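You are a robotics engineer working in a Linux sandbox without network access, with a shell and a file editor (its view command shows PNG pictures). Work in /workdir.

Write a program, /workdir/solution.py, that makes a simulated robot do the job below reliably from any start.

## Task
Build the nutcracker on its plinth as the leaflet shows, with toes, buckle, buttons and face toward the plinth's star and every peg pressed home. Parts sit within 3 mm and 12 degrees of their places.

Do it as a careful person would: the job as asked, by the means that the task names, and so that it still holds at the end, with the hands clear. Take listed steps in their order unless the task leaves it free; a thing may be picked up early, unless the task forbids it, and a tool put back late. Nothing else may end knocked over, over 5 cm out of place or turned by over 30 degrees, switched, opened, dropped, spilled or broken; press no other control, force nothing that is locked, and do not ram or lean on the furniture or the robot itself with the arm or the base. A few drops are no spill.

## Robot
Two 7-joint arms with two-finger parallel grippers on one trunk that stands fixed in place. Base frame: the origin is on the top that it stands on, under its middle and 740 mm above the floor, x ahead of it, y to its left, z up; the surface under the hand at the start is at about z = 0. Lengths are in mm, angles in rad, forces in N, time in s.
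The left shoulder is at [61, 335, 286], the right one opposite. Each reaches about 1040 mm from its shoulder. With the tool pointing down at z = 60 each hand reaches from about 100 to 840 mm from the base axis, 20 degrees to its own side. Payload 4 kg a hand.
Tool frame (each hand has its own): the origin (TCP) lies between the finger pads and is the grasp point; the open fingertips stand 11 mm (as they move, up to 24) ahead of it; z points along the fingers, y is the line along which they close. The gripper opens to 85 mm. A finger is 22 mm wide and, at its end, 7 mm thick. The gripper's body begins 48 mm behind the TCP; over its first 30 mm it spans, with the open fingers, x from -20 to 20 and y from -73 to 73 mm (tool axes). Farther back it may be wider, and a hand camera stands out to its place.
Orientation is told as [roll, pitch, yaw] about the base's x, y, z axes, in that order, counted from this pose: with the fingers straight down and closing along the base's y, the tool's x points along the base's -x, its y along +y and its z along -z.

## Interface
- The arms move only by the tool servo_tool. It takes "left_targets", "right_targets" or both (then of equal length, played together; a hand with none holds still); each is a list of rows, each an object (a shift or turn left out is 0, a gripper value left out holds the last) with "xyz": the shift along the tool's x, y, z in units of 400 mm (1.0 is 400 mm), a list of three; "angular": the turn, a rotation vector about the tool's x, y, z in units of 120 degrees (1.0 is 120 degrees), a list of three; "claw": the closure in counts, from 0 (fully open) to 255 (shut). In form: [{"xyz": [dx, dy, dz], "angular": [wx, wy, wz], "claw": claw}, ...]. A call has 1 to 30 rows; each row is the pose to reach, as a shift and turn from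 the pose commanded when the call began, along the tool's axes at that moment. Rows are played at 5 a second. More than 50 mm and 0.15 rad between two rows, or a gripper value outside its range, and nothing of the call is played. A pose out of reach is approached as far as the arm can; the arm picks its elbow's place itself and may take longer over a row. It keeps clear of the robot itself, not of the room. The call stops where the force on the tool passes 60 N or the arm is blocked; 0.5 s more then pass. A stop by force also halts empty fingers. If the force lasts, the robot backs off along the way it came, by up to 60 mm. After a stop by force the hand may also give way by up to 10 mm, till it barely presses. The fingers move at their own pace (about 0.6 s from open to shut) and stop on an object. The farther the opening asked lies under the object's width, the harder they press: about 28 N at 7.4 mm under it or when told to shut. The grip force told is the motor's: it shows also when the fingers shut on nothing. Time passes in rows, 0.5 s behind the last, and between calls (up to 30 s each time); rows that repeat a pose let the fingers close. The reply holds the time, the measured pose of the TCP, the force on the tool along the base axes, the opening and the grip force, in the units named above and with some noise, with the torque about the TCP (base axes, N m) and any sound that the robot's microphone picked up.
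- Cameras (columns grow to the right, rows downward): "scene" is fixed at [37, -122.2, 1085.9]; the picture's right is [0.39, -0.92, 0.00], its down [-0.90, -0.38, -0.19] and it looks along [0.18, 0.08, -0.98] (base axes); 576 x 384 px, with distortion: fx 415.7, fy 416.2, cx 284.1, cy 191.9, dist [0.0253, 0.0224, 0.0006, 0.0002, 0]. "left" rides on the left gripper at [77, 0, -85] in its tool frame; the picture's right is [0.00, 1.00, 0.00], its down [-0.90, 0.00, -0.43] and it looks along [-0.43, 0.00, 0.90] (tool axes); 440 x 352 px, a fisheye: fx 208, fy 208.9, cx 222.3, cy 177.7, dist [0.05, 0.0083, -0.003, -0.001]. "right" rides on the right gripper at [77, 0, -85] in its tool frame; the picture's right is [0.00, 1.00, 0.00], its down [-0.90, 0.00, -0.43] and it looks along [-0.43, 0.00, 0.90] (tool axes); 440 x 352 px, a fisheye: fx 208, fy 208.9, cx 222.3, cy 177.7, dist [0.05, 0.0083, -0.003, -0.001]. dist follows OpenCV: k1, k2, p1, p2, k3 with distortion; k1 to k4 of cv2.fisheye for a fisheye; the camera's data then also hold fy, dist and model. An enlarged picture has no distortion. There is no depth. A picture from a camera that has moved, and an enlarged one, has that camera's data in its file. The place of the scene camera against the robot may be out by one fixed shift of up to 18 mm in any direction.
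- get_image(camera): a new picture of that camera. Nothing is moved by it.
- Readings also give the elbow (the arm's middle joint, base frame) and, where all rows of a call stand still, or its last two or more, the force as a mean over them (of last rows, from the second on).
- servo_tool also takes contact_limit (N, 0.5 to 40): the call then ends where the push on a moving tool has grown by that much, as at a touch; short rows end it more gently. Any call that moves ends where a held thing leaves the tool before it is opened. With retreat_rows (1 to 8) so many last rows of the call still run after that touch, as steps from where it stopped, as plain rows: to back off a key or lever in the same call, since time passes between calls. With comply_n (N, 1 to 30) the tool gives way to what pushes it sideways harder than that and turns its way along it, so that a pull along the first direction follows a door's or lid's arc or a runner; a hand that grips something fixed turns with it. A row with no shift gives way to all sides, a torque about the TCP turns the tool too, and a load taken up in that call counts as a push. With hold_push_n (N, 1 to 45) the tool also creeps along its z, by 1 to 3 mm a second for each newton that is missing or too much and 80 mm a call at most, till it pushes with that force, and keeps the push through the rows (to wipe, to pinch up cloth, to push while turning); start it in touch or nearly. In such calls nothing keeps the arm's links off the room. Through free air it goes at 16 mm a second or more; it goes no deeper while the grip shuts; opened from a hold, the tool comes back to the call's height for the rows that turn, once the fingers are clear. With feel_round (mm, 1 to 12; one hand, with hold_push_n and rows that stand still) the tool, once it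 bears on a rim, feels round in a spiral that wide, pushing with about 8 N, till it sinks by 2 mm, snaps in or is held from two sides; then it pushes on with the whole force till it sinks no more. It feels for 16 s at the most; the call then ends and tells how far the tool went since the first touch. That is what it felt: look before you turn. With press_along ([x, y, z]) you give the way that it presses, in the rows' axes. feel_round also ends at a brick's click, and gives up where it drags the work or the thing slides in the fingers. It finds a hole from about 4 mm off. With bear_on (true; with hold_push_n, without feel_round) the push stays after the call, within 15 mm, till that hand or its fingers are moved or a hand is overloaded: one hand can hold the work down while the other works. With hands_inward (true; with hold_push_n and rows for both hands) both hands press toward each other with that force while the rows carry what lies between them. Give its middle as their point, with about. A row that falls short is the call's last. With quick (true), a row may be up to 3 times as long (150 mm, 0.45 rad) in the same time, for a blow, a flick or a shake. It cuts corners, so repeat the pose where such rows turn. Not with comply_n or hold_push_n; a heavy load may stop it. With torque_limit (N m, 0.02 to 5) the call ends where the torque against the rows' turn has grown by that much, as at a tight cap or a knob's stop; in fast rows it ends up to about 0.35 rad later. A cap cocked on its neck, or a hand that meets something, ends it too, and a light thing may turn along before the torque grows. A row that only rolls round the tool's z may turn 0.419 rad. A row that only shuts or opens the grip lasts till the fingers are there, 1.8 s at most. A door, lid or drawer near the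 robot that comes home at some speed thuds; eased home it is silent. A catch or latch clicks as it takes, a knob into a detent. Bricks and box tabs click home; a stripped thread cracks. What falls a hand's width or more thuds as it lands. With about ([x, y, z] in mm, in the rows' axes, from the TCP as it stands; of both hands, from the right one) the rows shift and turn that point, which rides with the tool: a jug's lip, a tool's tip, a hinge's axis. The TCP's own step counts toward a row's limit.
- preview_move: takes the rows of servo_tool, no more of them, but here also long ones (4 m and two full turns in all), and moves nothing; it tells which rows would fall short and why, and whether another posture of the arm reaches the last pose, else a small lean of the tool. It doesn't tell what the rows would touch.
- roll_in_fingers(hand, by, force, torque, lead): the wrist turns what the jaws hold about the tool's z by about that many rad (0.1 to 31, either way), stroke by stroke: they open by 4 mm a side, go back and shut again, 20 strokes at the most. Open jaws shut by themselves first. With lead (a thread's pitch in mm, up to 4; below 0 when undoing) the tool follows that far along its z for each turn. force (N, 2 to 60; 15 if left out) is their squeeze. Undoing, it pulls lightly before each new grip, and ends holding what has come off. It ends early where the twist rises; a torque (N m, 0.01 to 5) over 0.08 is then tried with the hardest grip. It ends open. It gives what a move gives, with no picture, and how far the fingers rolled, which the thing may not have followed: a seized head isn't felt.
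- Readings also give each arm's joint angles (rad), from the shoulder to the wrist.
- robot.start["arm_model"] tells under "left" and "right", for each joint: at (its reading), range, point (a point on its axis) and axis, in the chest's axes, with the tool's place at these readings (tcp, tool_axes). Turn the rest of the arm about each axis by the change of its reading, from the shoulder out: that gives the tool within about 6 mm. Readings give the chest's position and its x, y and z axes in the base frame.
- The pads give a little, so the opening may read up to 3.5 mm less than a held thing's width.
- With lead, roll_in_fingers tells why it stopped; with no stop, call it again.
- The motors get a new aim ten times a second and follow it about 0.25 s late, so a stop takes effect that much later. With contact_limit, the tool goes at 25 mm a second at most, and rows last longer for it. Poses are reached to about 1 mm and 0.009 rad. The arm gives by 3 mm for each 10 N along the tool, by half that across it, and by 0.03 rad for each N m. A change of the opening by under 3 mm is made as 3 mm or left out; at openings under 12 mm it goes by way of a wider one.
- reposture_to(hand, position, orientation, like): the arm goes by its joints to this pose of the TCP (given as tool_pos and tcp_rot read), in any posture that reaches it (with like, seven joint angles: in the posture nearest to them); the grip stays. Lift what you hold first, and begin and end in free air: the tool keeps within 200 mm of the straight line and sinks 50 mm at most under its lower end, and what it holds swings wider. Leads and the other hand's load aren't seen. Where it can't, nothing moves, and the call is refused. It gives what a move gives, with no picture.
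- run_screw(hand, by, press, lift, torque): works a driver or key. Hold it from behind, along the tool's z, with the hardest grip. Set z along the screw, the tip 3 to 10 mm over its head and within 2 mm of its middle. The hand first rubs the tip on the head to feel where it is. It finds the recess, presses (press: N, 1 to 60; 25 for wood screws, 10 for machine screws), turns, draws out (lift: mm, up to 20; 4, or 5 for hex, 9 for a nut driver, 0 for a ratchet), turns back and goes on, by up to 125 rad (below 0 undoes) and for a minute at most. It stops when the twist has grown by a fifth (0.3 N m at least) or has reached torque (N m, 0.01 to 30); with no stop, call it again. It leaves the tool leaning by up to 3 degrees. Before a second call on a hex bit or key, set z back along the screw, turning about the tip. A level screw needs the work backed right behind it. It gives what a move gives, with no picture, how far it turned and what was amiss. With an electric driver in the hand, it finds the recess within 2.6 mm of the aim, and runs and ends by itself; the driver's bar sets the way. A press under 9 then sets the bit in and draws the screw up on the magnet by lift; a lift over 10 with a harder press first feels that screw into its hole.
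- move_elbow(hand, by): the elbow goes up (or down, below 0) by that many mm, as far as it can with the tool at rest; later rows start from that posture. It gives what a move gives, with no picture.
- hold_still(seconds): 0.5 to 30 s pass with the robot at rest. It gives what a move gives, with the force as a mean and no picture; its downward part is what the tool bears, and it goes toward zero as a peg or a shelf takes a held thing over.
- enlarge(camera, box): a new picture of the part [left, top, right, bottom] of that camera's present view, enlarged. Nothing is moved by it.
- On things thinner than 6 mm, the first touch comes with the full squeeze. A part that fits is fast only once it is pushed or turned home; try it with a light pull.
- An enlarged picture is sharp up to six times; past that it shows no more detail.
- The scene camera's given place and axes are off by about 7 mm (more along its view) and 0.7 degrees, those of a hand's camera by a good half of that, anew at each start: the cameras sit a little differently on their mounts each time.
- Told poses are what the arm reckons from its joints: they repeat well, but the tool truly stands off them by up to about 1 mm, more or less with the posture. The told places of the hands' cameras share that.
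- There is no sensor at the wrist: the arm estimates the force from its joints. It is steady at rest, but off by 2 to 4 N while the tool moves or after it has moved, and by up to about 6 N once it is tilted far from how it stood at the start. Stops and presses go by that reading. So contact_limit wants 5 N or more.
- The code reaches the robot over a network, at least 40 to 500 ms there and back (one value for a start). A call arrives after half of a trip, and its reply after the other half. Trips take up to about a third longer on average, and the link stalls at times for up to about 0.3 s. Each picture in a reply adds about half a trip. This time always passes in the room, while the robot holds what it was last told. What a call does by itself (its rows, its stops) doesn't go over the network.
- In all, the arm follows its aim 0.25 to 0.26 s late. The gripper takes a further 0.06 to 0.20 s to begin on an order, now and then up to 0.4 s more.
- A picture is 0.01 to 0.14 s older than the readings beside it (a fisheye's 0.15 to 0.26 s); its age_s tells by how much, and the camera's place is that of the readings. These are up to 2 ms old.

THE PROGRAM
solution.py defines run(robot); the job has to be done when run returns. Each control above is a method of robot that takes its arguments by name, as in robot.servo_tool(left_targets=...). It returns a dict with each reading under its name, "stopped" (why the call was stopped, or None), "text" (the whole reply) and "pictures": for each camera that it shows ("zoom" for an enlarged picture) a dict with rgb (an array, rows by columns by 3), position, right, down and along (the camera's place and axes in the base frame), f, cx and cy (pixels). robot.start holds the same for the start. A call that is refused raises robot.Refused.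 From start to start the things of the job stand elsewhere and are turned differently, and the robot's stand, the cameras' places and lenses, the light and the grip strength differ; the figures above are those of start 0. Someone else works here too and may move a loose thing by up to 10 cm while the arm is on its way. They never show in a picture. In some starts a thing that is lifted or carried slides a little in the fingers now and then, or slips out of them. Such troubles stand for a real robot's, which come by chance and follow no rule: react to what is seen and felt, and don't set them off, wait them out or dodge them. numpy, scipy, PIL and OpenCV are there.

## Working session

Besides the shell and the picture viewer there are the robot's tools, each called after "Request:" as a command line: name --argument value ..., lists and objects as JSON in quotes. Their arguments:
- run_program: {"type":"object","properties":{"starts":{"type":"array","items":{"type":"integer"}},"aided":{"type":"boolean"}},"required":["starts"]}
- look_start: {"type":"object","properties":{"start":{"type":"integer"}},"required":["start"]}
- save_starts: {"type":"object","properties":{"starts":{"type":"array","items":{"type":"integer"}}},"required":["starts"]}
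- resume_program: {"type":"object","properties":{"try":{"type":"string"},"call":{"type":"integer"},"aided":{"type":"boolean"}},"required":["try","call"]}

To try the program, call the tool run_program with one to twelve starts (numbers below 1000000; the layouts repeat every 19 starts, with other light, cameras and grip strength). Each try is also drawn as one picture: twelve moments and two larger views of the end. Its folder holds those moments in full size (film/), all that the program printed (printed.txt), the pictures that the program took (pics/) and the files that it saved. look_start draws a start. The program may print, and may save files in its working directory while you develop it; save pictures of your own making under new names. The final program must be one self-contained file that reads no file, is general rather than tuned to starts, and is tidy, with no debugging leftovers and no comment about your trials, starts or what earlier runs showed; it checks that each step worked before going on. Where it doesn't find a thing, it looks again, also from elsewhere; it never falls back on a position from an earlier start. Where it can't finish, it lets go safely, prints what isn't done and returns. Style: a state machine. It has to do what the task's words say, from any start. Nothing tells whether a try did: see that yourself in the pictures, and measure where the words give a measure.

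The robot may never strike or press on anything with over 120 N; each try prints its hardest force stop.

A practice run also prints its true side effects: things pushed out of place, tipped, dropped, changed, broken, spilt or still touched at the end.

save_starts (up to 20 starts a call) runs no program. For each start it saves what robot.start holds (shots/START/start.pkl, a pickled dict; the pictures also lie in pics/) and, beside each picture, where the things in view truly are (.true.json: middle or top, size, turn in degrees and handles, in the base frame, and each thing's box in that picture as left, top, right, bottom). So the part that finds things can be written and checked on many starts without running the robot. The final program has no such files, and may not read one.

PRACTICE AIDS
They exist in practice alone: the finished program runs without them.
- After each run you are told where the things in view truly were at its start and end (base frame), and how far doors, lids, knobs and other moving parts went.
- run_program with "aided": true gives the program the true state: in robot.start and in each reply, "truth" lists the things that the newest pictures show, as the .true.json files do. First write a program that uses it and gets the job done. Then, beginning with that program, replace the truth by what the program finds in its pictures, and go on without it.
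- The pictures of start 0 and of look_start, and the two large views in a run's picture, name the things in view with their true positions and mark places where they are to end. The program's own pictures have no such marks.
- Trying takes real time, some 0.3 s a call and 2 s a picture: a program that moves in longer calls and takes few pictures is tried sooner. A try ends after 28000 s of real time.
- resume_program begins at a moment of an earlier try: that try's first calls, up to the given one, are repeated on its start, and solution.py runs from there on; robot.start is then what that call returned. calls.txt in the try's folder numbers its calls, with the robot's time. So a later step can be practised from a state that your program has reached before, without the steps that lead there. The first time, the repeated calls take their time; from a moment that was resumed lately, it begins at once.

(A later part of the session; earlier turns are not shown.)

```bash
cd /workdir/dev; cut -c1-160 p1c_tones.py | head -12; cat p2_view.py p2b_fit.py p2c_search.py
```

```text
# ---------------------------------------------------------------- colours

# How each paint looks in light and shade, as Gaussians over (warmth, greenness, brightness):
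# paint, weight, mean and the lower triangle of the covariance's Cholesky factor.
TONES = (
    ("table", 0.84, (-0.114, 0.017, 5.103), (0.021, 0.001, 0.009, -0.050, -0.023, 0.174)),
    ("table", 0.09, (-0.040, 0.026, 4.851), (0.042, 0.002, 0.010, -0.058, -0.016, 0.232)),
    ("table", 0.07, (-0.085, 0.033, 4.601), (0.033, -0.001, 0.016, 0.011, -0.118, 0.193)),
    ("wood", 0.86, (0.425, 0.045, 5.155), (0.068, 0.011, 0.012, -0.098, -0.026, 0.157)),
    ("wood", 0.12, (0.596, 0.090, 4.726), (0.090, 0.018, 0.016, -0.086, -0.047, 0.202)),


def tones_of(rgb):
    red, green, blue = np.moveaxis(np.log(rgb + np.float32(20)), -1, 0)
    return np.stack([red - blue, green - (red + blue) / 2, (red + green + blue) / 3], -1)


def paint_chances(tones):
    """For each tone, how likely it is of each paint."""
    flat = np.ascontiguousarray(tones.reshape(-1, 3).T, np.float32)
    chances = np.zeros((len(PAINTS), flat.shape[1]), np.float32)
    for paint, weight, mean, factor in TONES:
        lower = np.zeros((3, 3), np.float32)
        lower[np.tril_indices(3)] = factor
        square = np.sum((np.linalg.inv(lower) @ (flat - np.float32(mean)[:, None])) ** 2, 0)
        chances[PAINT[paint]] += weight / np.prod(np.diag(lower)) * (1 + square / 9) ** -6
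    chances /= chances.sum(0) + 0.05
    chances[PAINT["hole"]] = 1 / (1 + np.exp((flat[2] - 3.95) / 0.12))
    chances[PAINT["paper"]] = chances[PAINT["white"]]
    return np.ascontiguousarray(chances.T).reshape(tones.shape[:-1] + (-1,))


def colour_cast(tones, usual):
    """The shift that makes these tones those of bare table or wood."""
    plain, cast = np.array([[-0.11, 0.02, 5.05], [0.42, 0.04, 5.15]]), np.array(usual, float)
    for width in (0.1, 0.07, 0.05, 0.035, 0.035):
        off = tones[:, None] - plain - cast
        belief = np.exp(-0.5 * np.sum((off / (width * np.array([[1, 0.5, 9], [1.5, 0.5, 9]]))) ** 2, -1))
        belief /= belief.sum(1, keepdims=True) + 0.1
        cast += (np.einsum("nk,nkd->d", belief, off) + 60 * (usual - cast)) / (belief.sum() + 60)
    return cast


def pixel_grid(size, step):
    return np.stack(np.meshgrid(*(np.arange(0, n - step + 1, step) + (step - 1) / 2 for n in size)), -1)


def sample(image, pixels):
    flat = pixels.reshape(len(pixels), -1, 2).astype(np.float32)
    got = cv2.remap(image, flat[..., 0], flat[..., 1], cv2.INTER_LINEAR, borderMode=cv2.BORDER_REPLICATE)
    return got.reshape(pixels.shape[:-1] + image.shape[2:])


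# ---------------------------------------------------------------- pictures

class View:
    """A pinhole picture, the pose of the camera that took it, and the robot's parts that hide things in it."""

    def __init__(self, picture, pose, hiders):
        self.rgb, self.pose, self.hiders = picture["rgb"], pose, hiders
        self.f, self.middle = picture["f"], np.array([picture["cx"], picture["cy"]])
        self.size = np.array(self.rgb.shape[1::-1])
        self.smooth = cv2.GaussianBlur(self.rgb.astype(np.float32), (0, 0), 0.8)
        self.chances = None

    def bare_tones(self, scene):
        """Tones from where table or wood should show."""
        pixels = pixel_grid(self.size, 10)
        paint = self.cast(scene + self.hiders, pixels.reshape(-1, 2))[1]
        return tones_of(sample(self.smooth, pixels)).reshape(-1, 3)[paint <= PAINT["wood"]]

    def develop(self, scene, usual):
        """Takes the colour cast out and tells the paints apart, at half size."""
        halved = sample(self.smooth, pixel_grid(self.size, 2))
        self.chances = paint_chances(tones_of(halved) - colour_cast(self.bare_tones(scene), usual))
        return self

    def chance_at(self, pixels, paints):
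        column, row = np.moveaxis(np.clip((pixels + 0.5) // 2, 0, self.size // 2 - 1).astype(int), -1, 0)
        return self.chances[row, column, paints]

    def evidence(self, scene):
        """At half size: the log odds of each paint against what the scene puts there, and the scene's depth."""
        pixels, small = pixel_grid(self.size, 4), self.chances.shape[1::-1]
        depth, paint = (cv2.resize(a.reshape(pixels.shape[:2]).astype(np.float32), small, interpolation=cv2.INTER_NEAREST)
                        for a in self.cast(scene + self.hiders, pixels.reshape(-1, 2))[:2])
        expected, around = np.zeros(paint.shape, np.float32), np.ones((3, 3), np.uint8)
        for k in np.unique(paint).astype(int):
            chance = self.chances[..., k] if k < PAINT["hand"] else np.maximum(self.chances[..., PAINT["white"]], 0.3)
            expected = np.maximum(expected, chance * cv2.dilate(np.uint8(paint == k), around))
        depth = np.minimum(depth, cv2.erode(np.where(paint == PAINT["hand"], depth, np.inf), around, iterations=2))
        return np.log((self.chances + 0.05) / (expected[..., None] + 0.05)), depth

    @property
    def eye(self):
        return self.pose[:3, 3]

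    def project(self, points):
        local = (points - self.eye) @ self.pose[:3, :3]
        return local[..., :2] * (self.f / np.maximum(local[..., 2:], 1.0)) + self.middle

    def rays(self, pixels):
        flat = (pixels - self.middle) / self.f
        return unit(np.concatenate([flat, np.ones_like(flat[..., :1])], -1)) @ self.pose[:3, :3].T

    def inside(self, pixels, margin=0):
        return np.all((pixels >= margin) & (pixels <= self.size - 1 - margin), -1)

    def cast(self, bodies, pixels):
        """Distance, paint, normal and body number of what is seen at these pixels."""
        rays, count = self.rays(pixels), len(pixels)
        depth, paint = np.full(count, np.inf), np.full(count, NOTHING)
        normal, owner = np.zeros((count, 3)), np.full(count, -1)
        for number, body in enumerate(bodies):
            to, rot = body.centre - self.eye, body.pose[:3, :3]
            near = np.nonzero(to @ to - (rays @ to) ** 2 < body.shape.radius ** 2)[0]
            if len(near):
                d, p, n = body.shape.cast((self.eye - body.pose[:3, 3]) @ rot, rays[near] @ rot)
                first = d < depth[near]
                near = near[first]
                depth[near], paint[near], normal[near], owner[near] = d[first], p[first], n[first] @ rot.T, number
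        return depth, paint, normal, owner


class Body:
    """A shape at a pose."""

    def __init__(self, shape, pose):
        self.shape, self.pose = shape, pose

    @property
    def centre(self):
        return carry(self.pose, self.shape.centre)


def visible_edges(view, body, others, step=1.2):
    """Points on the edges of a body that show in a view, in the body's frame, with
    their normals in the picture, the paints on both sides and the length each stands for."""
    shape = body.shape
    eye = carry(inverse(body.pose), view.eye)
    facing = np.einsum("ekd,ed->ek", shape.edge_normals, eye - shape.edges[:, 0]) > 0
    edges = shape.edges[(facing[:, 0] != facing[:, 1]) | (facing[:, 0] & shape.sharp)]
    scale = view.f / np.linalg.norm(body.centre - view.eye)
    ends = view.project(carry(body.pose, edges.reshape(-1, 3))).reshape(-1, 2, 2)
    length = np.linalg.norm(ends[:, 1] - ends[:, 0], axis=1)
    step = max(step * scale, 3.0)
    run = np.concatenate([[0], np.cumsum(length)])
    marks = np.arange(step / 2, run[-1], step)
    which = np.searchsorted(run, marks) - 1
    share = ((marks - run[which]) / length[which])[:, None]
    points = edges[which, 0] * (1 - share) + edges[which, 1] * share
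    normals = unit(ends[which, 1] - ends[which, 0])[:, ::-1] * [1, -1]
    world = carry(body.pose, points)
    pixels, far = view.project(world), np.linalg.norm(world - view.eye, axis=1)
    keep = view.inside(pixels, 4) & (view.cast([body], pixels)[0] > far - 0.25)
    points, normals, pixels, far = points[keep], normals[keep], pixels[keep], far[keep]
    aside = normals * max(0.3 * scale, 0.8)
    bodies = [body] + others + view.hiders
    (d0, p0, n0, o0), (d1, p1, n1, o1) = view.cast(bodies, pixels - aside), view.cast(bodies, pixels + aside)
    hidden = ((o0 > 0) & (d0 < far - 2.5)) | ((o1 > 0) & (d1 < far - 2.5))
    for side in (-1, 1):
        hidden |= view.cast(view.hiders, pixels + side * normals * 1.5 * scale)[0] < far + 3
    with np.errstate(invalid="ignore"):
        differs = (p0 != p1) | (np.sum(n0 * n1, 1) < 0.6) | (np.abs(d0 - d1) > 6)
    keep = ~hidden & differs & ((o0 == 0) | (o1 == 0))
    return points[keep], normals[keep], np.stack([p0, p1], 1)[keep], step / scale


def find_edges(view, pixels, normals, paints, reach):
    """Along each edge point's normal, the three offsets that look most like its edge, and how much."""
    steps = np.arange(-reach - 2, reach + 3.0)
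    line = pixels[:, None] + normals[:, None] * steps[:, None]
    along = (normals[:, ::-1] * [1, -1])[:, None]
    before, middle, after = (sample(view.smooth, line + along * k) for k in (-1.5, 0, 1.5))
    colour = (before + middle + after) / 3
    across = np.linalg.norm(colour[:, 2:] - colour[:, :-2], axis=2) / 2
    lengthwise = np.linalg.norm(after - before, axis=2)[:, 1:-1] / 3
    level = np.linalg.norm(colour[:, 1:-1], axis=2) + 40
    trust = across ** 2 / (across ** 2 + (0.025 * level) ** 2) * (across > 1.5 * lengthwise)
    known = paints < PAINT["hand"]
    change = 0
    for side, sign in enumerate((-1, 1)):
        here, there = (view.chance_at(line[:, 1:-1] + way * 3.5 * normals[:, None],
                                      np.minimum(paints[:, side, None], PAINT["hand"])) for way in (sign, -sign))
        change = change + (here - there) * (known[:, side] / np.maximum(known.sum(1), 1))[:, None]
    trust *= np.clip(0.25 + 1.3 * change, 0.02, 1)
    left, mid, right = across[:, :-2], across[:, 1:-1], across[:, 2:]
    weight = ((mid > left) & (mid >= right)) * trust[:, 1:-1]
    offset = steps[2:-2] + np.clip(0.5 * (left - right) / np.minimum(left - 2 * mid + right, -1e-9), -0.5, 0.5)
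    best = np.argsort(-weight, 1)[:, :3]
    return np.take_along_axis(offset, best, 1), np.take_along_axis(weight, best, 1)


def fit(views, bodies, slack, fixed=(), reaches=(4, 2, 1, 0.6), view_slack=(0.3, 0.08), mount_slack=None):
    """Moves the bodies till their edges lie on those in the views.

    slack gives for each body how far it may be off (six values, mm and degrees, base axes). Each
    camera may be off by view_slack, and all of them together, as on their mount, by mount_slack.
    Returns, for each body, the share of its edges found and its covariance, then the mount's twist."""
    in_radians = np.array([1, 1, 1] + [np.pi / 180] * 3)
    spread = np.concatenate([np.array(s) * in_radians for s in slack] + [np.repeat(view_slack, 3) * in_radians]
                            * len(views) + [np.repeat(mount_slack or (1e-4, 1e-4), 3) * in_radians])
    total, mount = np.zeros(len(spread)), slice(-6, None)
    for reach in reaches:
        batches = []
        for (v, view), (b, body) in itertools.product(enumerate(views), enumerate(bodies)):
            others = [o for o in bodies if o is not body] + list(fixed)
            points, normals, paints, length = visible_edges(view, body, others, max(1.0, body.shape.radius / 45))
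            if len(points):
                scale = view.f / np.linalg.norm(body.centre - view.eye)
                pixels = view.project(carry(body.pose, points))
                offsets, weights = find_edges(view, pixels, normals, paints, int(np.ceil(reach * scale)) + 1)
                batches.append((v, b, points, normals, np.sum(pixels * normals, 1)[:, None] + offsets, weights, scale))
        for sharpness in (0.7, 0.5, 0.35, 0.35):
            hessian, pull = np.diag(spread ** -2.0), -total / spread ** 2
            found = np.zeros((len(bodies), len(views), 2))
            for v, b, points, normals, goals, weights, scale in batches:
                view, body = views[v], bodies[b]
                world = carry(body.pose, points)
                local = (world - view.eye) @ view.pose[:3, :3]
                flat = local[:, :2] / local[:, 2:]
                misses = goals - np.sum((flat * view.f + view.middle) * normals, 1)[:, None]
                width = max(reach * sharpness * scale, 0.7)
                belief = weights * np.exp(-0.5 * (misses / width) ** 2)
                weight = belief.sum(1) / (belief.sum(1) + 0.15) * np.minimum(weights.max(1) * 1.5, 1)
                miss = np.sum(belief * misses, 1) / (belief.sum(1) + 1e-12)
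                slope = np.c_[normals, -np.sum(normals * flat, 1)] * (view.f / local[:, 2:])
                outward = slope @ view.pose[:3, :3].T
                of_camera = -np.c_[slope, np.cross(local, slope)]
                jacobian = np.c_[outward, np.cross(world - body.centre, outward), of_camera, of_camera]
                index = np.r_[6 * b:6 * b + 6, 6 * (len(bodies) + v):6 * (len(bodies) + v) + 6, -6:0]
                weighted = jacobian.T * (weight / (2.0 * width) ** 2)
                hessian[np.ix_(index, index)] += weighted @ jacobian
                pull[index] += weighted @ miss
                found[b, v] = np.minimum(belief.max(1) * 2.5, 1).sum(), len(points)
            change = np.linalg.solve(hessian, pull)
            total += change
            twists = change.reshape(-1, 6)
            for body, twist in zip(bodies, twists):
                body.pose = nudged(body.pose, twist, body.centre)
            for view, twist in zip(views, twists[len(bodies):-1] + twists[-1]):
                view.pose = view.pose @ pose_of(twist[:3], turn(twist[3:]))
    return found, np.linalg.inv(hessian), total[mount]


# ---------------------------------------------------------------- searching for poses

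class Witness:
    """Views that vouch for poses of a shape by its paints, given the rest of the scene."""

    def __init__(self, views, scene):
        self.views, self.evidence = views, [view.evidence(scene) for view in views]

    def weigh(self, shape, poses, count):
        """For each pose: the log odds summed over the area that shows, and that area (square mm)."""
        points, normals, paints, patch = shape.skin(count)
        points, normals = np.float32(points.T), np.float32(normals.T)
        total, shown = np.zeros(len(poses)), np.zeros(len(poses))
        centres = carry(poses, shape.centre)
        for view, (odds, depth) in zip(self.views, self.evidence):
            far = np.linalg.norm(centres - view.eye, axis=1)
            near = np.nonzero(view.inside(view.project(centres), -view.f * shape.radius / far.min()))[0]
            if not len(near):
                continue
            seen = np.float32(inverse(view.pose) @ poses[near])
            local = seen[:, :3, :3] @ points + seen[:, :3, 3:]
            x, y, z = local[:, 0], local[:, 1], np.maximum(local[:, 2], 20)
            length = np.sqrt(x * x + y * y + z * z)
            column = np.floor((x / z * view.f + view.middle[0] + 0.5) / 2).astype(np.int32)
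            row = np.floor((y / z * view.f + view.middle[1] + 0.5) / 2).astype(np.int32)
            inside = (column >= 0) & (column < depth.shape[1]) & (row >= 0) & (row < depth.shape[0])
            index = (row * depth.shape[1] + column) * inside
            facing = np.maximum(-np.sum((seen[:, :3, :3] @ normals) * local, 1), 0) / length
            area = facing * (inside & (length < depth.ravel()[index] + 3)) * (np.median(far[near]) / length) ** 2
            total[near] += patch * np.sum(area * odds.ravel()[index * odds.shape[2] + paints], 1)
            shown[near] += patch * area.sum(1)
        return total, shown

    def standing_out(self, points, paints):
        """Whether one of these paints shows at each point in all views that see it, and in some."""
        least = np.full(len(points), np.inf)
        for view, (odds, depth) in zip(self.views, self.evidence):
            pixels = view.project(points)
            column, row = np.clip((pixels + 0.5) // 2, 0, view.size // 2 - 1).astype(int).T
            sees = view.inside(pixels) & (np.linalg.norm(points - view.eye, axis=1) < depth[row, column] + 3)
            best = cv2.dilate(cv2.blur(odds[..., paints].max(-1), (3, 3)), np.ones((5, 5), np.uint8))
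            least[sees] = np.minimum(least, best[row, column])[sees]
        return np.isfinite(least) & (least > 0.7)

    def search(self, shape, seeds, spread, keep=12, settle=None, rounds=9):
        """Climbs from the best of the seeds by random steps of about the spread (six values, mm and
        degrees, base axes). Returns the poses reached and their scores, best first."""
        random = np.random.default_rng(len(seeds))
        scores = np.concatenate([self.weigh(shape, batch, 60)[0]
                                 for batch in np.array_split(seeds, len(seeds) // 4000 + 1)])
        poses = seeds[distinct(shape, seeds, scores, keep, max(spread[:3]) * 1.5)]
        for number in range(rounds):
            steps = random.normal(size=(len(poses), 30, 6)) * spread * 0.78 ** number
            steps *= random.random(steps.shape) < 0.6
            steps[..., 3:] = np.radians(steps[..., 3:])
            steps[:, 0] = 0
            tried = nudged(poses[:, None], steps, carry(poses, shape.centre)[:, None]).reshape(-1, 4, 4)
            tried = settle(shape, tried) if settle else tried
            scores = self.weigh(shape, tried, 200 if number < rounds - 3 else 700)[0].reshape(len(poses), -1)
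            poses, scores = tried.reshape(-1, 30, 4, 4)[np.arange(len(poses)), scores.argmax(1)], scores.max(1)
            order = np.argsort(-scores)[:max(3, len(poses) * 3 // 4) if number > 1 else None]
            poses, scores = poses[order], scores[order]
        return poses, scores


Trial = collections.namedtuple("Trial", "body score share quality")


def judge(witness, scene, shape, pose, slack=(4, 4, 4, 8, 8, 8)):
    """Fits a shape by its edges from a rough pose, and weighs edges and paints together."""
    body = Body(shape, pose)
    hits, count = fit([copy.copy(view) for view in witness.views], [body], [slack], scene,
                      view_slack=(0.5, 0.1))[0][0].sum(0)
    (odds,), (area,) = witness.weigh(shape, body.pose[None], 700)
    return Trial(body, odds + 14 * (hits - 0.3 * count), hits / (count + 10), odds / (area + 30))


def distinct(shape, poses, scores, count, apart):
    """The numbers of the best poses that differ from each other."""
    order = np.argsort(-scores)[:3000]
    marks = carry(poses[order], shape.centre + np.vstack([np.eye(3), -np.eye(3)]) * min(shape.radius, 60) / 2)
    chosen, free = [], np.ones(len(order), bool)
    while free.any() and len(chosen) < count:
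        chosen.append(free.argmax())
        free &= np.linalg.norm(marks - marks[chosen[-1]], axis=2).max(1) > apart
    return order[chosen]


@functools.lru_cache(None)
def resting_turns(shape):
    """Rotations in which a shape can lie or stand on a level top, all yaws included."""
    hull = ConvexHull(shape.corners)
    middle = shape.skin(200)[0].mean(0)
    downs = hull.equations[:, :3]
    heights = -(downs @ middle + hull.equations[:, 3])
    feet = middle + downs * heights[:, None]
    steady = (feet @ downs.T + hull.equations[:, 3]).max(1) < 0.05
    chosen = []
    for down in downs[steady][np.argsort(heights[steady])]:
        if all(degrees_between(down, other) > 35 for other in chosen):
            chosen.append(down)
    lying = np.swapaxes(frame_along(-np.array(chosen)), 1, 2)
    return (turn_about("z", np.arange(0, 360, 20))[:, None] @ lying).reshape(-1, 3, 3)


def poses_at(shape, centres, turns):
    """The shape with its centre at each of the places, in each of the rotations."""
    return pose_of(centres[:, None] - turns @ shape.centre, turns).reshape(-1, 4, 4)
```

```bash
cd /workdir/dev; cat p3_robot.py p4_arm.py
```

```text
# ---------------------------------------------------------------- the robot's geometry

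FINGERS_DOWN = np.diag([-1.0, 1.0, -1.0])
CAMERA_MOUNT = pose_of([77, 0, -85], turn_about("y", -25.5) @ turn_about("z", 90))
FAR = 60.0      # gaps wider than this are not told apart


def fingertip(width):
    """How far the fingertips stand ahead of the TCP at this opening."""
    return np.sqrt(57.5 ** 2 - (width / 2 - 5.5) ** 2) - 33


@functools.lru_cache(None)
def hand_balls(width):
    """Balls (x, y, z, radius) in the tool's frame that fill the hand, with room to spare behind the pads."""
    pad, tip = width / 2, fingertip(width)
    knuckle = np.array([0, np.interp(width, (0, 40, 85), (54, 59, 63)), np.interp(width, (0, 85), (-62, -86)), 14])
    joint = np.array([0, pad + 22, tip - 51, 14])
    side = [(x, pad + 3.5, tip - z, 3.5) for x in (-7.5, 0, 7.5) for z in (3.5, 10, 17, 25, 34)]
    side += [(x, pad + y, tip - 0.5, 0.6) for x in (-10.5, 10.5) for y in (0.6, 6.5)]
    side += [(x, pad + 6.5, tip - z, 6.5) for x in (-4, 4) for z in (13, 24, 35)]
    side += [joint, (joint + knuckle) / 2, knuckle, (0, 16, -68, 24), (0, 24, -86, 24)]
    side += [(x, pad + 7, tip - 49, 10) for x in (-8, 8)] + [(x, pad / 2 + 10, tip / 2 - 64, 12) for x in (-10, 10)]
    side += [(62, 28, -152, 28)]
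    middle = [(0, 0, -122, 47), (0, 0, -160, 46), (0, 0, -205, 47), (0, 0, -255, 50), (0, 0, -308, 55),
              (81, 0, -98, 25), (54, 0, -110, 16), (-41, 0, -97, 27)]
    return np.concatenate([side, np.multiply(side, (1, -1, 1, 1)), middle])


def balls_for(widths, shape=None, grips=None):
    """For each opening the hand's balls, and behind them those of a shape held at each grip."""
    balls = np.array([hand_balls(round(width)) for width in np.clip(widths, 0, 85)])
    if shape is None:
        return balls
    skin = carry(grips, shape.skin(40)[0])
    return np.concatenate([balls, np.concatenate([skin, np.full(skin.shape[:-1] + (1,), 3.0)], -1)], 1)


@functools.lru_cache(None)
def hand_shape(width):
    pad, tip = width / 2, fingertip(width)
    solids = [loft("hand", (-100, 39), (-310, 42), sides=12), block("hand", (-20, 20), (-43, 43), (-102, -47)),
              block("hand", (36, 101), (-16, 16), (-124, -87)), block("hand", (-54, -27), (-16, 16), (-119, -81)),
              block("hand", (38, 81), (-50, 50), (-166, -137))]
    for side in (-1, 1):
        solids += [block("hand", (-11, 11), side * np.array([pad, pad + 7]), (tip - 38, tip)),
                   block("hand", (-9, 9), side * np.array([pad + 7, pad + 13]), (tip - 44, tip - 6)),
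                   Solid([(x * wide, side * y, z) for x in (-1, 1) for wide, y, z in (
                       (14, pad, tip - 38), (14, pad + 31, tip - 44), (20, 70, -62), (20, 68, -91), (20, 8, -85))],
                       "hand")]
    return Shape(solids)


@functools.lru_cache(None)
def limb_shape(length):
    return Shape([loft("hand", (-45, 50), (length + 45, 50), sides=12)], [barrel(50, (-45, length + 45))])


def frame_along(way):
    """Some rotation whose z axis points that way."""
    way = unit(way)
    across = unit(np.cross(way, [0.31, 0.95, 0.02]))
    return np.stack([across, np.cross(way, across), way], -1)


def clearance(bodies, centres, radii):
    """The least gap between the bodies and each set of balls (sets by balls by 3)."""
    flat = centres.reshape(-1, 3)
    sizes = np.broadcast_to(radii, centres.shape[:-1]).ravel()
    gaps, squares = np.full(len(flat), FAR), np.sum(flat ** 2, 1)
    for body in bodies:
        middle = body.centre
        near = np.nonzero(squares - 2 * flat @ middle + middle @ middle < (body.shape.radius + FAR + sizes) ** 2)[0]
        if not len(near):
            continue
        local, gap = body.pose[:3, :3].T @ (flat[near] - body.pose[:3, 3]).T, np.inf
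        for centre, half, rounding in body.shape.bulks:
            x, y, z = np.abs(local - centre[:, None]) - (half - (rounding, rounding, 0))[:, None]
            side = np.sqrt(np.maximum(x, 0) ** 2 + np.maximum(y, 0) ** 2) + np.minimum(np.maximum(x, y), 0) - rounding
            gap = np.minimum(gap, np.sqrt(np.maximum(side, 0) ** 2 + np.maximum(z, 0) ** 2)
                             + np.minimum(np.maximum(side, z), 0))
        gaps[near] = np.minimum(gaps[near], gap - sizes[near])
    return gaps.reshape(centres.shape[:-1]).min(-1)


def gaps_at(bodies, tools, balls):
    """The least gap between the bodies and balls that ride on the tool, at each of its poses."""
    return clearance(bodies, carry(tools, balls[..., :3]), balls[..., 3])


def tightness(gaps):
    """What it costs to work in so little room."""
    return np.where(gaps > 1.5, (np.maximum(7 - gaps, 0) / 4) ** 2, np.inf)


def backed(tools, by):
    """Tool poses drawn back along the fingers."""
    return shifted(tools, -tools[..., :3, 2] * np.asarray(by)[..., None])


class Chain:
    """The seven joints of one arm: rolls and bends by turns."""

    def __init__(self, model, chest):
        self.reference = np.array(model["at"])
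        self.low, self.high = np.transpose(model["range"])
        self.points, self.axes = np.add(model["point"], chest), unit(model["axis"])
        self.tool = pose_of(np.add(model["tcp"], chest), turn(rotvec_of(np.transpose(model["tool_axes"]))))
        self.stretched, points, axes = self.forward(np.zeros(7))
        self.signs = np.round(axes[:, 1] + axes[:, 2])
        self.shoulder = np.append(points[0, :2], points[1, 2])
        self.lengths = np.diff([points[1, 2], points[3, 2], points[5, 2], self.stretched[2, 3]])

    def forward(self, joints):
        """The tool's pose, and a point on each joint's axis and its direction."""
        rot, shift, points, axes = np.eye(3), np.zeros(joints.shape[:-1] + (3,)), [], []
        for point, axis, angle in zip(self.points, self.axes, np.moveaxis(joints - self.reference, -1, 0)):
            points.append(rot @ point + shift)
            axes.append(rot @ axis + 0 * shift)
            cross, angle = np.cross(np.eye(3), axis), angle[..., None, None]
            rot = rot @ (np.eye(3) + np.sin(angle) * cross + (1 - np.cos(angle)) * (cross @ cross))
            shift = points[-1] - rot @ point
        return pose_of(shift, rot) @ self.tool, np.stack(points, -2), np.stack(axes, -2)

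    def refine(self, poses, joints, rounds=6):
        """Postures near these that reach the poses, and whether they do."""
        for _ in range(rounds):
            tool, points, axes = self.forward(joints)
            miss = np.concatenate([(poses[..., :3, 3] - tool[..., :3, 3]) / 300,
                                   rotvec_of(poses[..., :3, :3] @ np.swapaxes(tool[..., :3, :3], -1, -2))], -1)
            slopes = np.concatenate([np.cross(axes, tool[..., None, :3, 3] - points) / 300, axes], -1)
            normal = np.swapaxes(slopes, -1, -2) @ slopes + 1e-3 * np.eye(6)
            step = (slopes @ np.linalg.solve(normal, miss[..., None]))[..., 0]
            joints = joints + step / np.maximum(1, 2 * np.abs(step).max(-1, keepdims=True))
        return joints, (np.linalg.norm(miss, axis=-1) < 4e-3) & (self.leeway(joints).min(-1) > 0.05)

    def leeway(self, joints):
        return np.minimum(joints - self.low, self.high - joints)

    def sketch(self, poses, swivels):
        """Rough postures for each pose: for each swivel of the elbow, the wrist bent either way."""
        upper, fore, hand = self.lengths
        poses = poses[:, None]
        span = poses[..., :3, 3] - hand * poses[..., :3, 2] - self.shoulder
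        far, way = np.linalg.norm(span, axis=-1, keepdims=True), unit(span)
        out = np.clip((far ** 2 + upper ** 2 - fore ** 2) / (2 * far * upper), -1, 1)
        aside = unit(np.cross(UP, way))
        swivels = np.radians(swivels)[:, None]
        arm = way * out + (np.cross(way, aside) * np.cos(swivels) + aside * np.sin(swivels)) * np.sqrt(1 - out ** 2)
        forearm = unit(span - upper * arm)
        facing = np.where(np.sum(arm[..., :2] * forearm[..., :2], -1) * arm[..., 2]
                          >= np.sum(arm[..., :2] ** 2, -1) * forearm[..., 2], 1, -1)
        angles = [np.arctan2(facing * arm[..., 1], facing * arm[..., 0]), facing * np.arccos(arm[..., 2])]
        rot = turn_about("z", np.degrees(angles[0])) @ turn_about("y", np.degrees(angles[1]))
        local = np.einsum("...ij,...i->...j", rot, forearm)
        angles += [np.arctan2(local[..., 1], local[..., 0]), np.arccos(np.clip(local[..., 2], -1, 1))]
        rot = rot @ turn_about("z", np.degrees(angles[2])) @ turn_about("y", np.degrees(angles[3]))
        rest = np.swapaxes(rot, -1, -2) @ poses[..., :3, :3] @ self.stretched[:3, :3].T
        return self.signs * np.concatenate([np.stack(angles + [
            np.arctan2(bend * rest[..., 1, 2], bend * rest[..., 0, 2]), bend * np.arccos(np.clip(rest[..., 2, 2], -1, 1)),
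            np.arctan2(bend * rest[..., 2, 1], -bend * rest[..., 2, 0])], -1) for bend in (1, -1)], 1)

    def strain(self, joints):
        """How awkward postures are: near a joint's end, or with a straight wrist or elbow."""
        return (np.sum(np.maximum(0.45 - self.leeway(joints), 0) ** 2, -1) * 12
                + np.sum(np.maximum(0.6 - np.abs(joints[..., [3, 5]]), 0) ** 2, -1) * 14)

    def limb_gaps(self, bodies, joints):
        """The least gap of the upper arm and forearm to the bodies and to the arm's own hand."""
        tool, points, _ = self.forward(joints)
        shoulder, elbow, wrist = (points[:, None, k] for k in (1, 3, 5))
        balls = np.concatenate([shoulder + (elbow - shoulder) * np.linspace(0.4, 1, 5)[:, None],
                                elbow + (wrist - elbow) * np.linspace(0.2, 0.8, 4)[:, None]], 1)
        hand = hand_balls(85)[hand_balls(85)[:, 3] > 13]
        away, way = carry(tool, hand[:, :3]) - shoulder, unit(elbow - shoulder)
        away -= way * np.clip(np.sum(away * way, -1, keepdims=True), 0, self.lengths[0])
        return np.minimum(clearance(bodies, balls, 58), (np.linalg.norm(away, axis=-1) - hand[:, 3] - 55).min(1))


# ---------------------------------------------------------------- moving an arm

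LEAFLET_HEIGHT = 275.0  # a hand on its way stays over the leaflet till that is found,
STAFF_HEIGHT = 205.0    # over the staff till that is found,
LOOSE_HEIGHT = 75.0     # always over anything that may lie about,
WAY_GAP = 14.0          # and so far from all that is known


class Setback(Exception):
    """A step did not work out."""


class FigureLost(Setback):
    """The plinth has to be found again."""


class Link:
    """The robot's controls and its newest readings."""

    def __init__(self, robot):
        self.robot, self.readings, self.clicks = robot, dict(robot.start), 0

    def call(self, control, **arguments):
        try:
            reply = getattr(self.robot, control)(**arguments)
        except self.robot.Refused as refusal:
            raise Setback(f"{control} was refused: {refusal}") from refusal
        self.readings.update(reply)
        self.clicks += "click" in str(reply.get("heard"))
        return reply


class Arm:
    """One arm with its hand, its camera and what it holds."""

    def __init__(self, link, hand):
        start = link.robot.start
        self.link, self.hand, self.other = link, hand, None
        self.chain = Chain(start["arm_model"][hand], start["chest position"])
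        self.lens, self.mount = start["pictures"][hand], CAMERA_MOUNT
        self.aim, self.settled, self.way_back = self.pose, True, []
        self.load, self.grip, self.held_width = None, None, 0.0
        self.floor, self.parked, self.random = LEAFLET_HEIGHT, None, np.random.default_rng(1)

    @property
    def pose(self):
        rot = Rotation.from_euler("xyz", self.link.readings[self.hand + "_tcp_rot"]).as_matrix()
        return pose_of(self.link.readings[self.hand + "_tool_pos"], rot @ FINGERS_DOWN)

    @property
    def joints(self):
        return np.array(self.link.readings[self.hand + "_joint angles"])

    @property
    def width(self):
        return float(np.clip(self.link.readings[self.hand + "_grip_width"], 0, 85))

    @property
    def force(self):
        return np.array(self.link.readings[self.hand + "_force"])

    def bodies(self, joints=None):
        """The hand, the upper arm and the forearm, in the present posture or another."""
        tool, points, _ = self.chain.forward(self.joints if joints is None else joints)
        return [Body(hand_shape(round(self.width)), self.pose if joints is None else tool)] + [
            Body(limb_shape(round(length)), pose_of(points[k], frame_along(points[k + 2] - points[k])))
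            for k, length in zip((1, 3), self.chain.lengths)]

    def held(self):
        return [Body(self.load, self.pose @ self.grip)] if self.load else []

    def balls(self):
        """Balls in the tool's frame that fill the hand and its load."""
        return balls_for([self.width], self.load, self.grip[None] if self.load else None)[0]

    def way_gaps(self, obstacles, tools, balls):
        """The room that the hand has at these poses on a way through the air."""
        lowest = (carry(tools, balls[..., :3])[..., 2] - balls[..., 3]).min(-1)
        return np.minimum(gaps_at(obstacles, tools, balls), lowest - self.floor + WAY_GAP)

    def posture_gaps(self, obstacles, joints):
        return np.minimum(self.way_gaps(obstacles, self.chain.forward(joints)[0], self.balls()),
                          self.chain.limb_gaps(obstacles, joints))

    def climb(self, obstacles, tools, balls):
        """The poses raised till they are in free air, and the least gap of the hand on the way up."""
        tools, least, low = tools.copy(), np.full(len(tools), FAR), np.arange(len(tools))
        for _ in range(24):
            low = low[self.way_gaps(obstacles, tools[low], balls[low]) < WAY_GAP + 5]
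            if not len(low):
                break
            least[low] = np.minimum(least[low], gaps_at(obstacles, tools[low], balls[low, :len(hand_balls(0))]))
            tools[low, 2, 3] += 15
        least[low] = 0
        return tools, least

    def postures(self, obstacles, inner, *outers):
        """For straight ways from inner poses to outer ones: the best postures at all of these, and their cost."""
        first, fine = self.chain.refine(inner[:, None], self.chain.sketch(inner, (0, 25, -25, 50, -50)), 4)
        joints = np.repeat(first[:, :, None], 1 + len(outers), 2)
        costs = np.where(fine, np.array([0, 0.3, 0.3, 1, 1] * 2) + 0.03 * np.abs(first - self.joints).sum(-1), np.inf)
        worst = np.zeros(costs.shape)
        for number, poses in enumerate((inner, *outers)):
            which, kind = np.nonzero(np.isfinite(costs + worst))
            if len(which):
                there, fine = self.chain.refine(poses[which], first[which, kind], 6 if number else 1)
                joints[which, kind, number], gaps = there, self.chain.limb_gaps(obstacles, there)
                cost = (np.maximum(40 - gaps, 0) / 40 + self.chain.strain(there)
                        + np.maximum(np.abs(there - first[which, kind]).max(1) - 0.6, 0) * 4)
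                worst[which, kind] = np.maximum(worst[which, kind], np.where(fine & (gaps > WAY_GAP), cost, np.inf))
        return joints[np.arange(len(inner)), (costs + worst).argmin(1)], (costs + worst).min(1)

    def route(self, obstacles, goal):
        """Postures that lead from the present one to the goal, the hand kept low and clear."""
        start, gaps = self.joints, functools.partial(self.posture_gaps, obstacles)
        blends = start + (goal - start) * np.linspace(0, 1, 5)[:, None]
        raised = shifted(self.chain.forward(blends)[0], UP * np.reshape((40, 100, 180, 300), (-1, 1, 1)))
        raised, fine = self.chain.refine(raised, np.broadcast_to(blends, (4, 5, 7)), 8)
        upright = blends * (1, 0, 1, 0, 1, 1, 1) + (0, 0, 0, 1.2, 0, 0, 0)
        others = np.concatenate([raised[fine], upright])
        others = np.concatenate([others] + [others + self.random.normal(0, s, others.shape) for s in (0.2, 0.4, 0.6)])
        others = others[(self.chain.leeway(others).min(1) > 0.1) & (gaps(others) > WAY_GAP)]
        nodes = np.concatenate([[start, goal], others])
        needed = min(WAY_GAP, gaps(nodes[:2]).min() - 2)
        costs = np.linalg.norm((nodes[:, None] - nodes) * (1, 1.5, 1, 1.5, 0.5, 0.7, 0.3), axis=2) + 0.1
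        checked = set()
        for _ in range(400):
            lengths, before = dijkstra(costs, indices=0, return_predecessors=True)
            if np.isinf(lengths[1]):
                break
            path = [1]
            while path[0]:
                path.insert(0, before[path[0]])
            for a, b in zip(path, path[1:]):
                if (a, b) not in checked:
                    checked.add((a, b))
                    count = int(np.abs(nodes[b] - nodes[a]) @ (25, 30, 20, 25, 15, 15, 6)) + 3
                    if gaps(np.linspace(nodes[a], nodes[b], count)).min() < needed:
                        costs[a, b] = costs[b, a] = np.inf
                        break
            else:
                return nodes[path]
        raise Setback("no clear way")

    def travel(self, nodes, pose):
        """Goes through the air along a route that ends at this pose."""
        stops = np.concatenate([np.linspace(a, b, int(np.abs(b - a).max() / 1.0) + 2)[1:]
                                for a, b in zip(nodes, nodes[1:])])
        tools = self.chain.forward(stops)[0]
        tools[-1] = pose
        for stop, tool in zip(stops, tools):
            self.settled = False
            reply = self.link.call(
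                "reposture_to", hand=self.hand, position=tool[:3, 3].tolist(), like=stop.tolist(),
                orientation=Rotation.from_matrix(tool[:3, :3] @ FINGERS_DOWN).as_euler("xyz").tolist())
            self.aim = tool
            if reply["stopped"] or gap_between(self.pose, tool)[0] > 5:
                self.aim = self.pose
                raise Setback(f"the way was blocked: {reply['stopped']}")

    def slide(self, goal, step=25.0, rest=0, claw=None, **limits):
        """Moves the tool straight to a pose. Tells whether nothing stopped it."""
        start, self.settled = self.aim, False
        twist = np.r_[goal[:3, 3] - start[:3, 3], rotvec_of(goal[:3, :3] @ start[:3, :3].T)]
        far = np.linalg.norm(twist[:3])
        count = int(max(far / step, np.linalg.norm(twist[3:]) / 0.1)) + 1
        poses = nudged(start, twist * np.minimum(np.arange(1, count + rest + 1) / count, 1)[:, None], start[:3, 3])
        for batch in np.array_split(poses, -(-len(poses) // 30)):
            rows = [dict(xyz=(row[:3, 3] / 400).tolist(), angular=(rotvec_of(row[:3, :3]) / np.radians(120)).tolist(),
                         **({} if claw is None else {"claw": claw})) for row in inverse(self.aim) @ batch]
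            reply = self.link.call("servo_tool", **{self.hand + "_targets": rows}, **limits)
            self.aim = batch[-1]
            if reply["stopped"]:
                share = np.clip((self.pose[:3, 3] - start[:3, 3]) @ twist[:3] / (far ** 2 + 1e-9), 0, 1)
                self.aim = nudged(start, twist * share, start[:3, 3])
                return False
        return True

    def go(self, goal, step=25.0, **limits):
        """Moves the tool straight to a pose through free air."""
        went = self.slide(goal, step, **limits)
        far, angle = gap_between(self.pose, goal)
        if not went or far > 3 or angle > 2:
            self.aim = self.aim if not went else self.pose
            raise Setback("the hand fell short" if went else "the hand met something")

    def enter(self, goal, step=5.0):
        """Moves gently among things, and remembers the way back."""
        self.way_back.append(self.aim)
        self.go(goal, step, contact_limit=9)

    def withdraw(self):
        while self.way_back:
            self.slide(self.way_back.pop(), 12)

    def relax(self):
        """Stops pushing, without moving."""
        self.slide(self.pose, rest=1)

    def open_to(self, width):
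        claw = np.interp(width, (0, 12, 39, 62, 85), (255, 208, 140, 74, 0))
        self.slide(self.aim, rest=3, claw=int(round(claw)))

    def photograph(self, point, radius):
        """An enlarged picture of what lies within a radius of a point."""
        if not self.settled:
            self.link.call("hold_still", seconds=0.5)
            self.settled = True
        local = carry(inverse(self.pose @ self.mount), point)
        off_axis = np.arctan2(np.hypot(*local[:2]), local[2])
        bent = off_axis * np.polyval([*self.lens["dist"][::-1], 1], off_axis ** 2)
        middle = (self.lens["cx"], self.lens["cy"]) + unit(local[:2]) * bent * self.lens["f"]
        size = np.array(self.lens["rgb"].shape[1::-1])
        half = int(np.clip(self.lens["f"] * np.arctan(radius / np.linalg.norm(local)), size[0] / 12, size[1] / 2 - 1))
        middle = np.clip(np.round(middle), half, size - half).astype(int)
        reply = self.link.call("enlarge", camera=self.hand, box=[*(middle - half).tolist(), *(middle + half).tolist()])
        return View(reply["pictures"]["zoom"], self.pose @ self.mount, self.bodies() + self.other.bodies())

    def vantage(self, obstacles, hiders, target, ways, distance, costs):
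        """The best pose and posture to look at a target from one of these ways."""
        line = target + ways[:, None] * np.linspace(25, distance, 24)[:, None]
        costs = costs + np.maximum(12 - clearance(hiders, line, 0), 0) * 0.5
        cameras = pose_of(target + ways * distance, frame_along(-ways))[:, None] @ pose_of(
            rot=turn_about("z", np.arange(0, 360, 30)))
        tools, costs = (cameras @ inverse(self.mount)).reshape(-1, 4, 4), np.repeat(costs, 12)
        free = np.nonzero(self.way_gaps(obstacles, tools, self.balls()) > WAY_GAP + 10)[0]
        free = free[np.argsort(costs[free])[:300]]
        tools = tools[free]
        if len(free):
            joints, strain = self.postures(obstacles, tools)
            costs = costs[free] + strain + 0.15 * np.abs(joints[:, 0] - self.joints).sum(1)
            if np.isfinite(costs).any():
                return tools[costs.argmin()], joints[costs.argmin(), 0]
        raise Setback("no place to look from")


def ways_up(azimuths, elevations):
    """Unit vectors for all pairs of these angles (degrees), with the angles of each."""
    azimuth, elevation = (a.ravel() for a in np.meshgrid(azimuths, elevations))
    return (turn_about("z", azimuth) @ turn_about("y", -elevation))[..., 0], azimuth, elevation
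```

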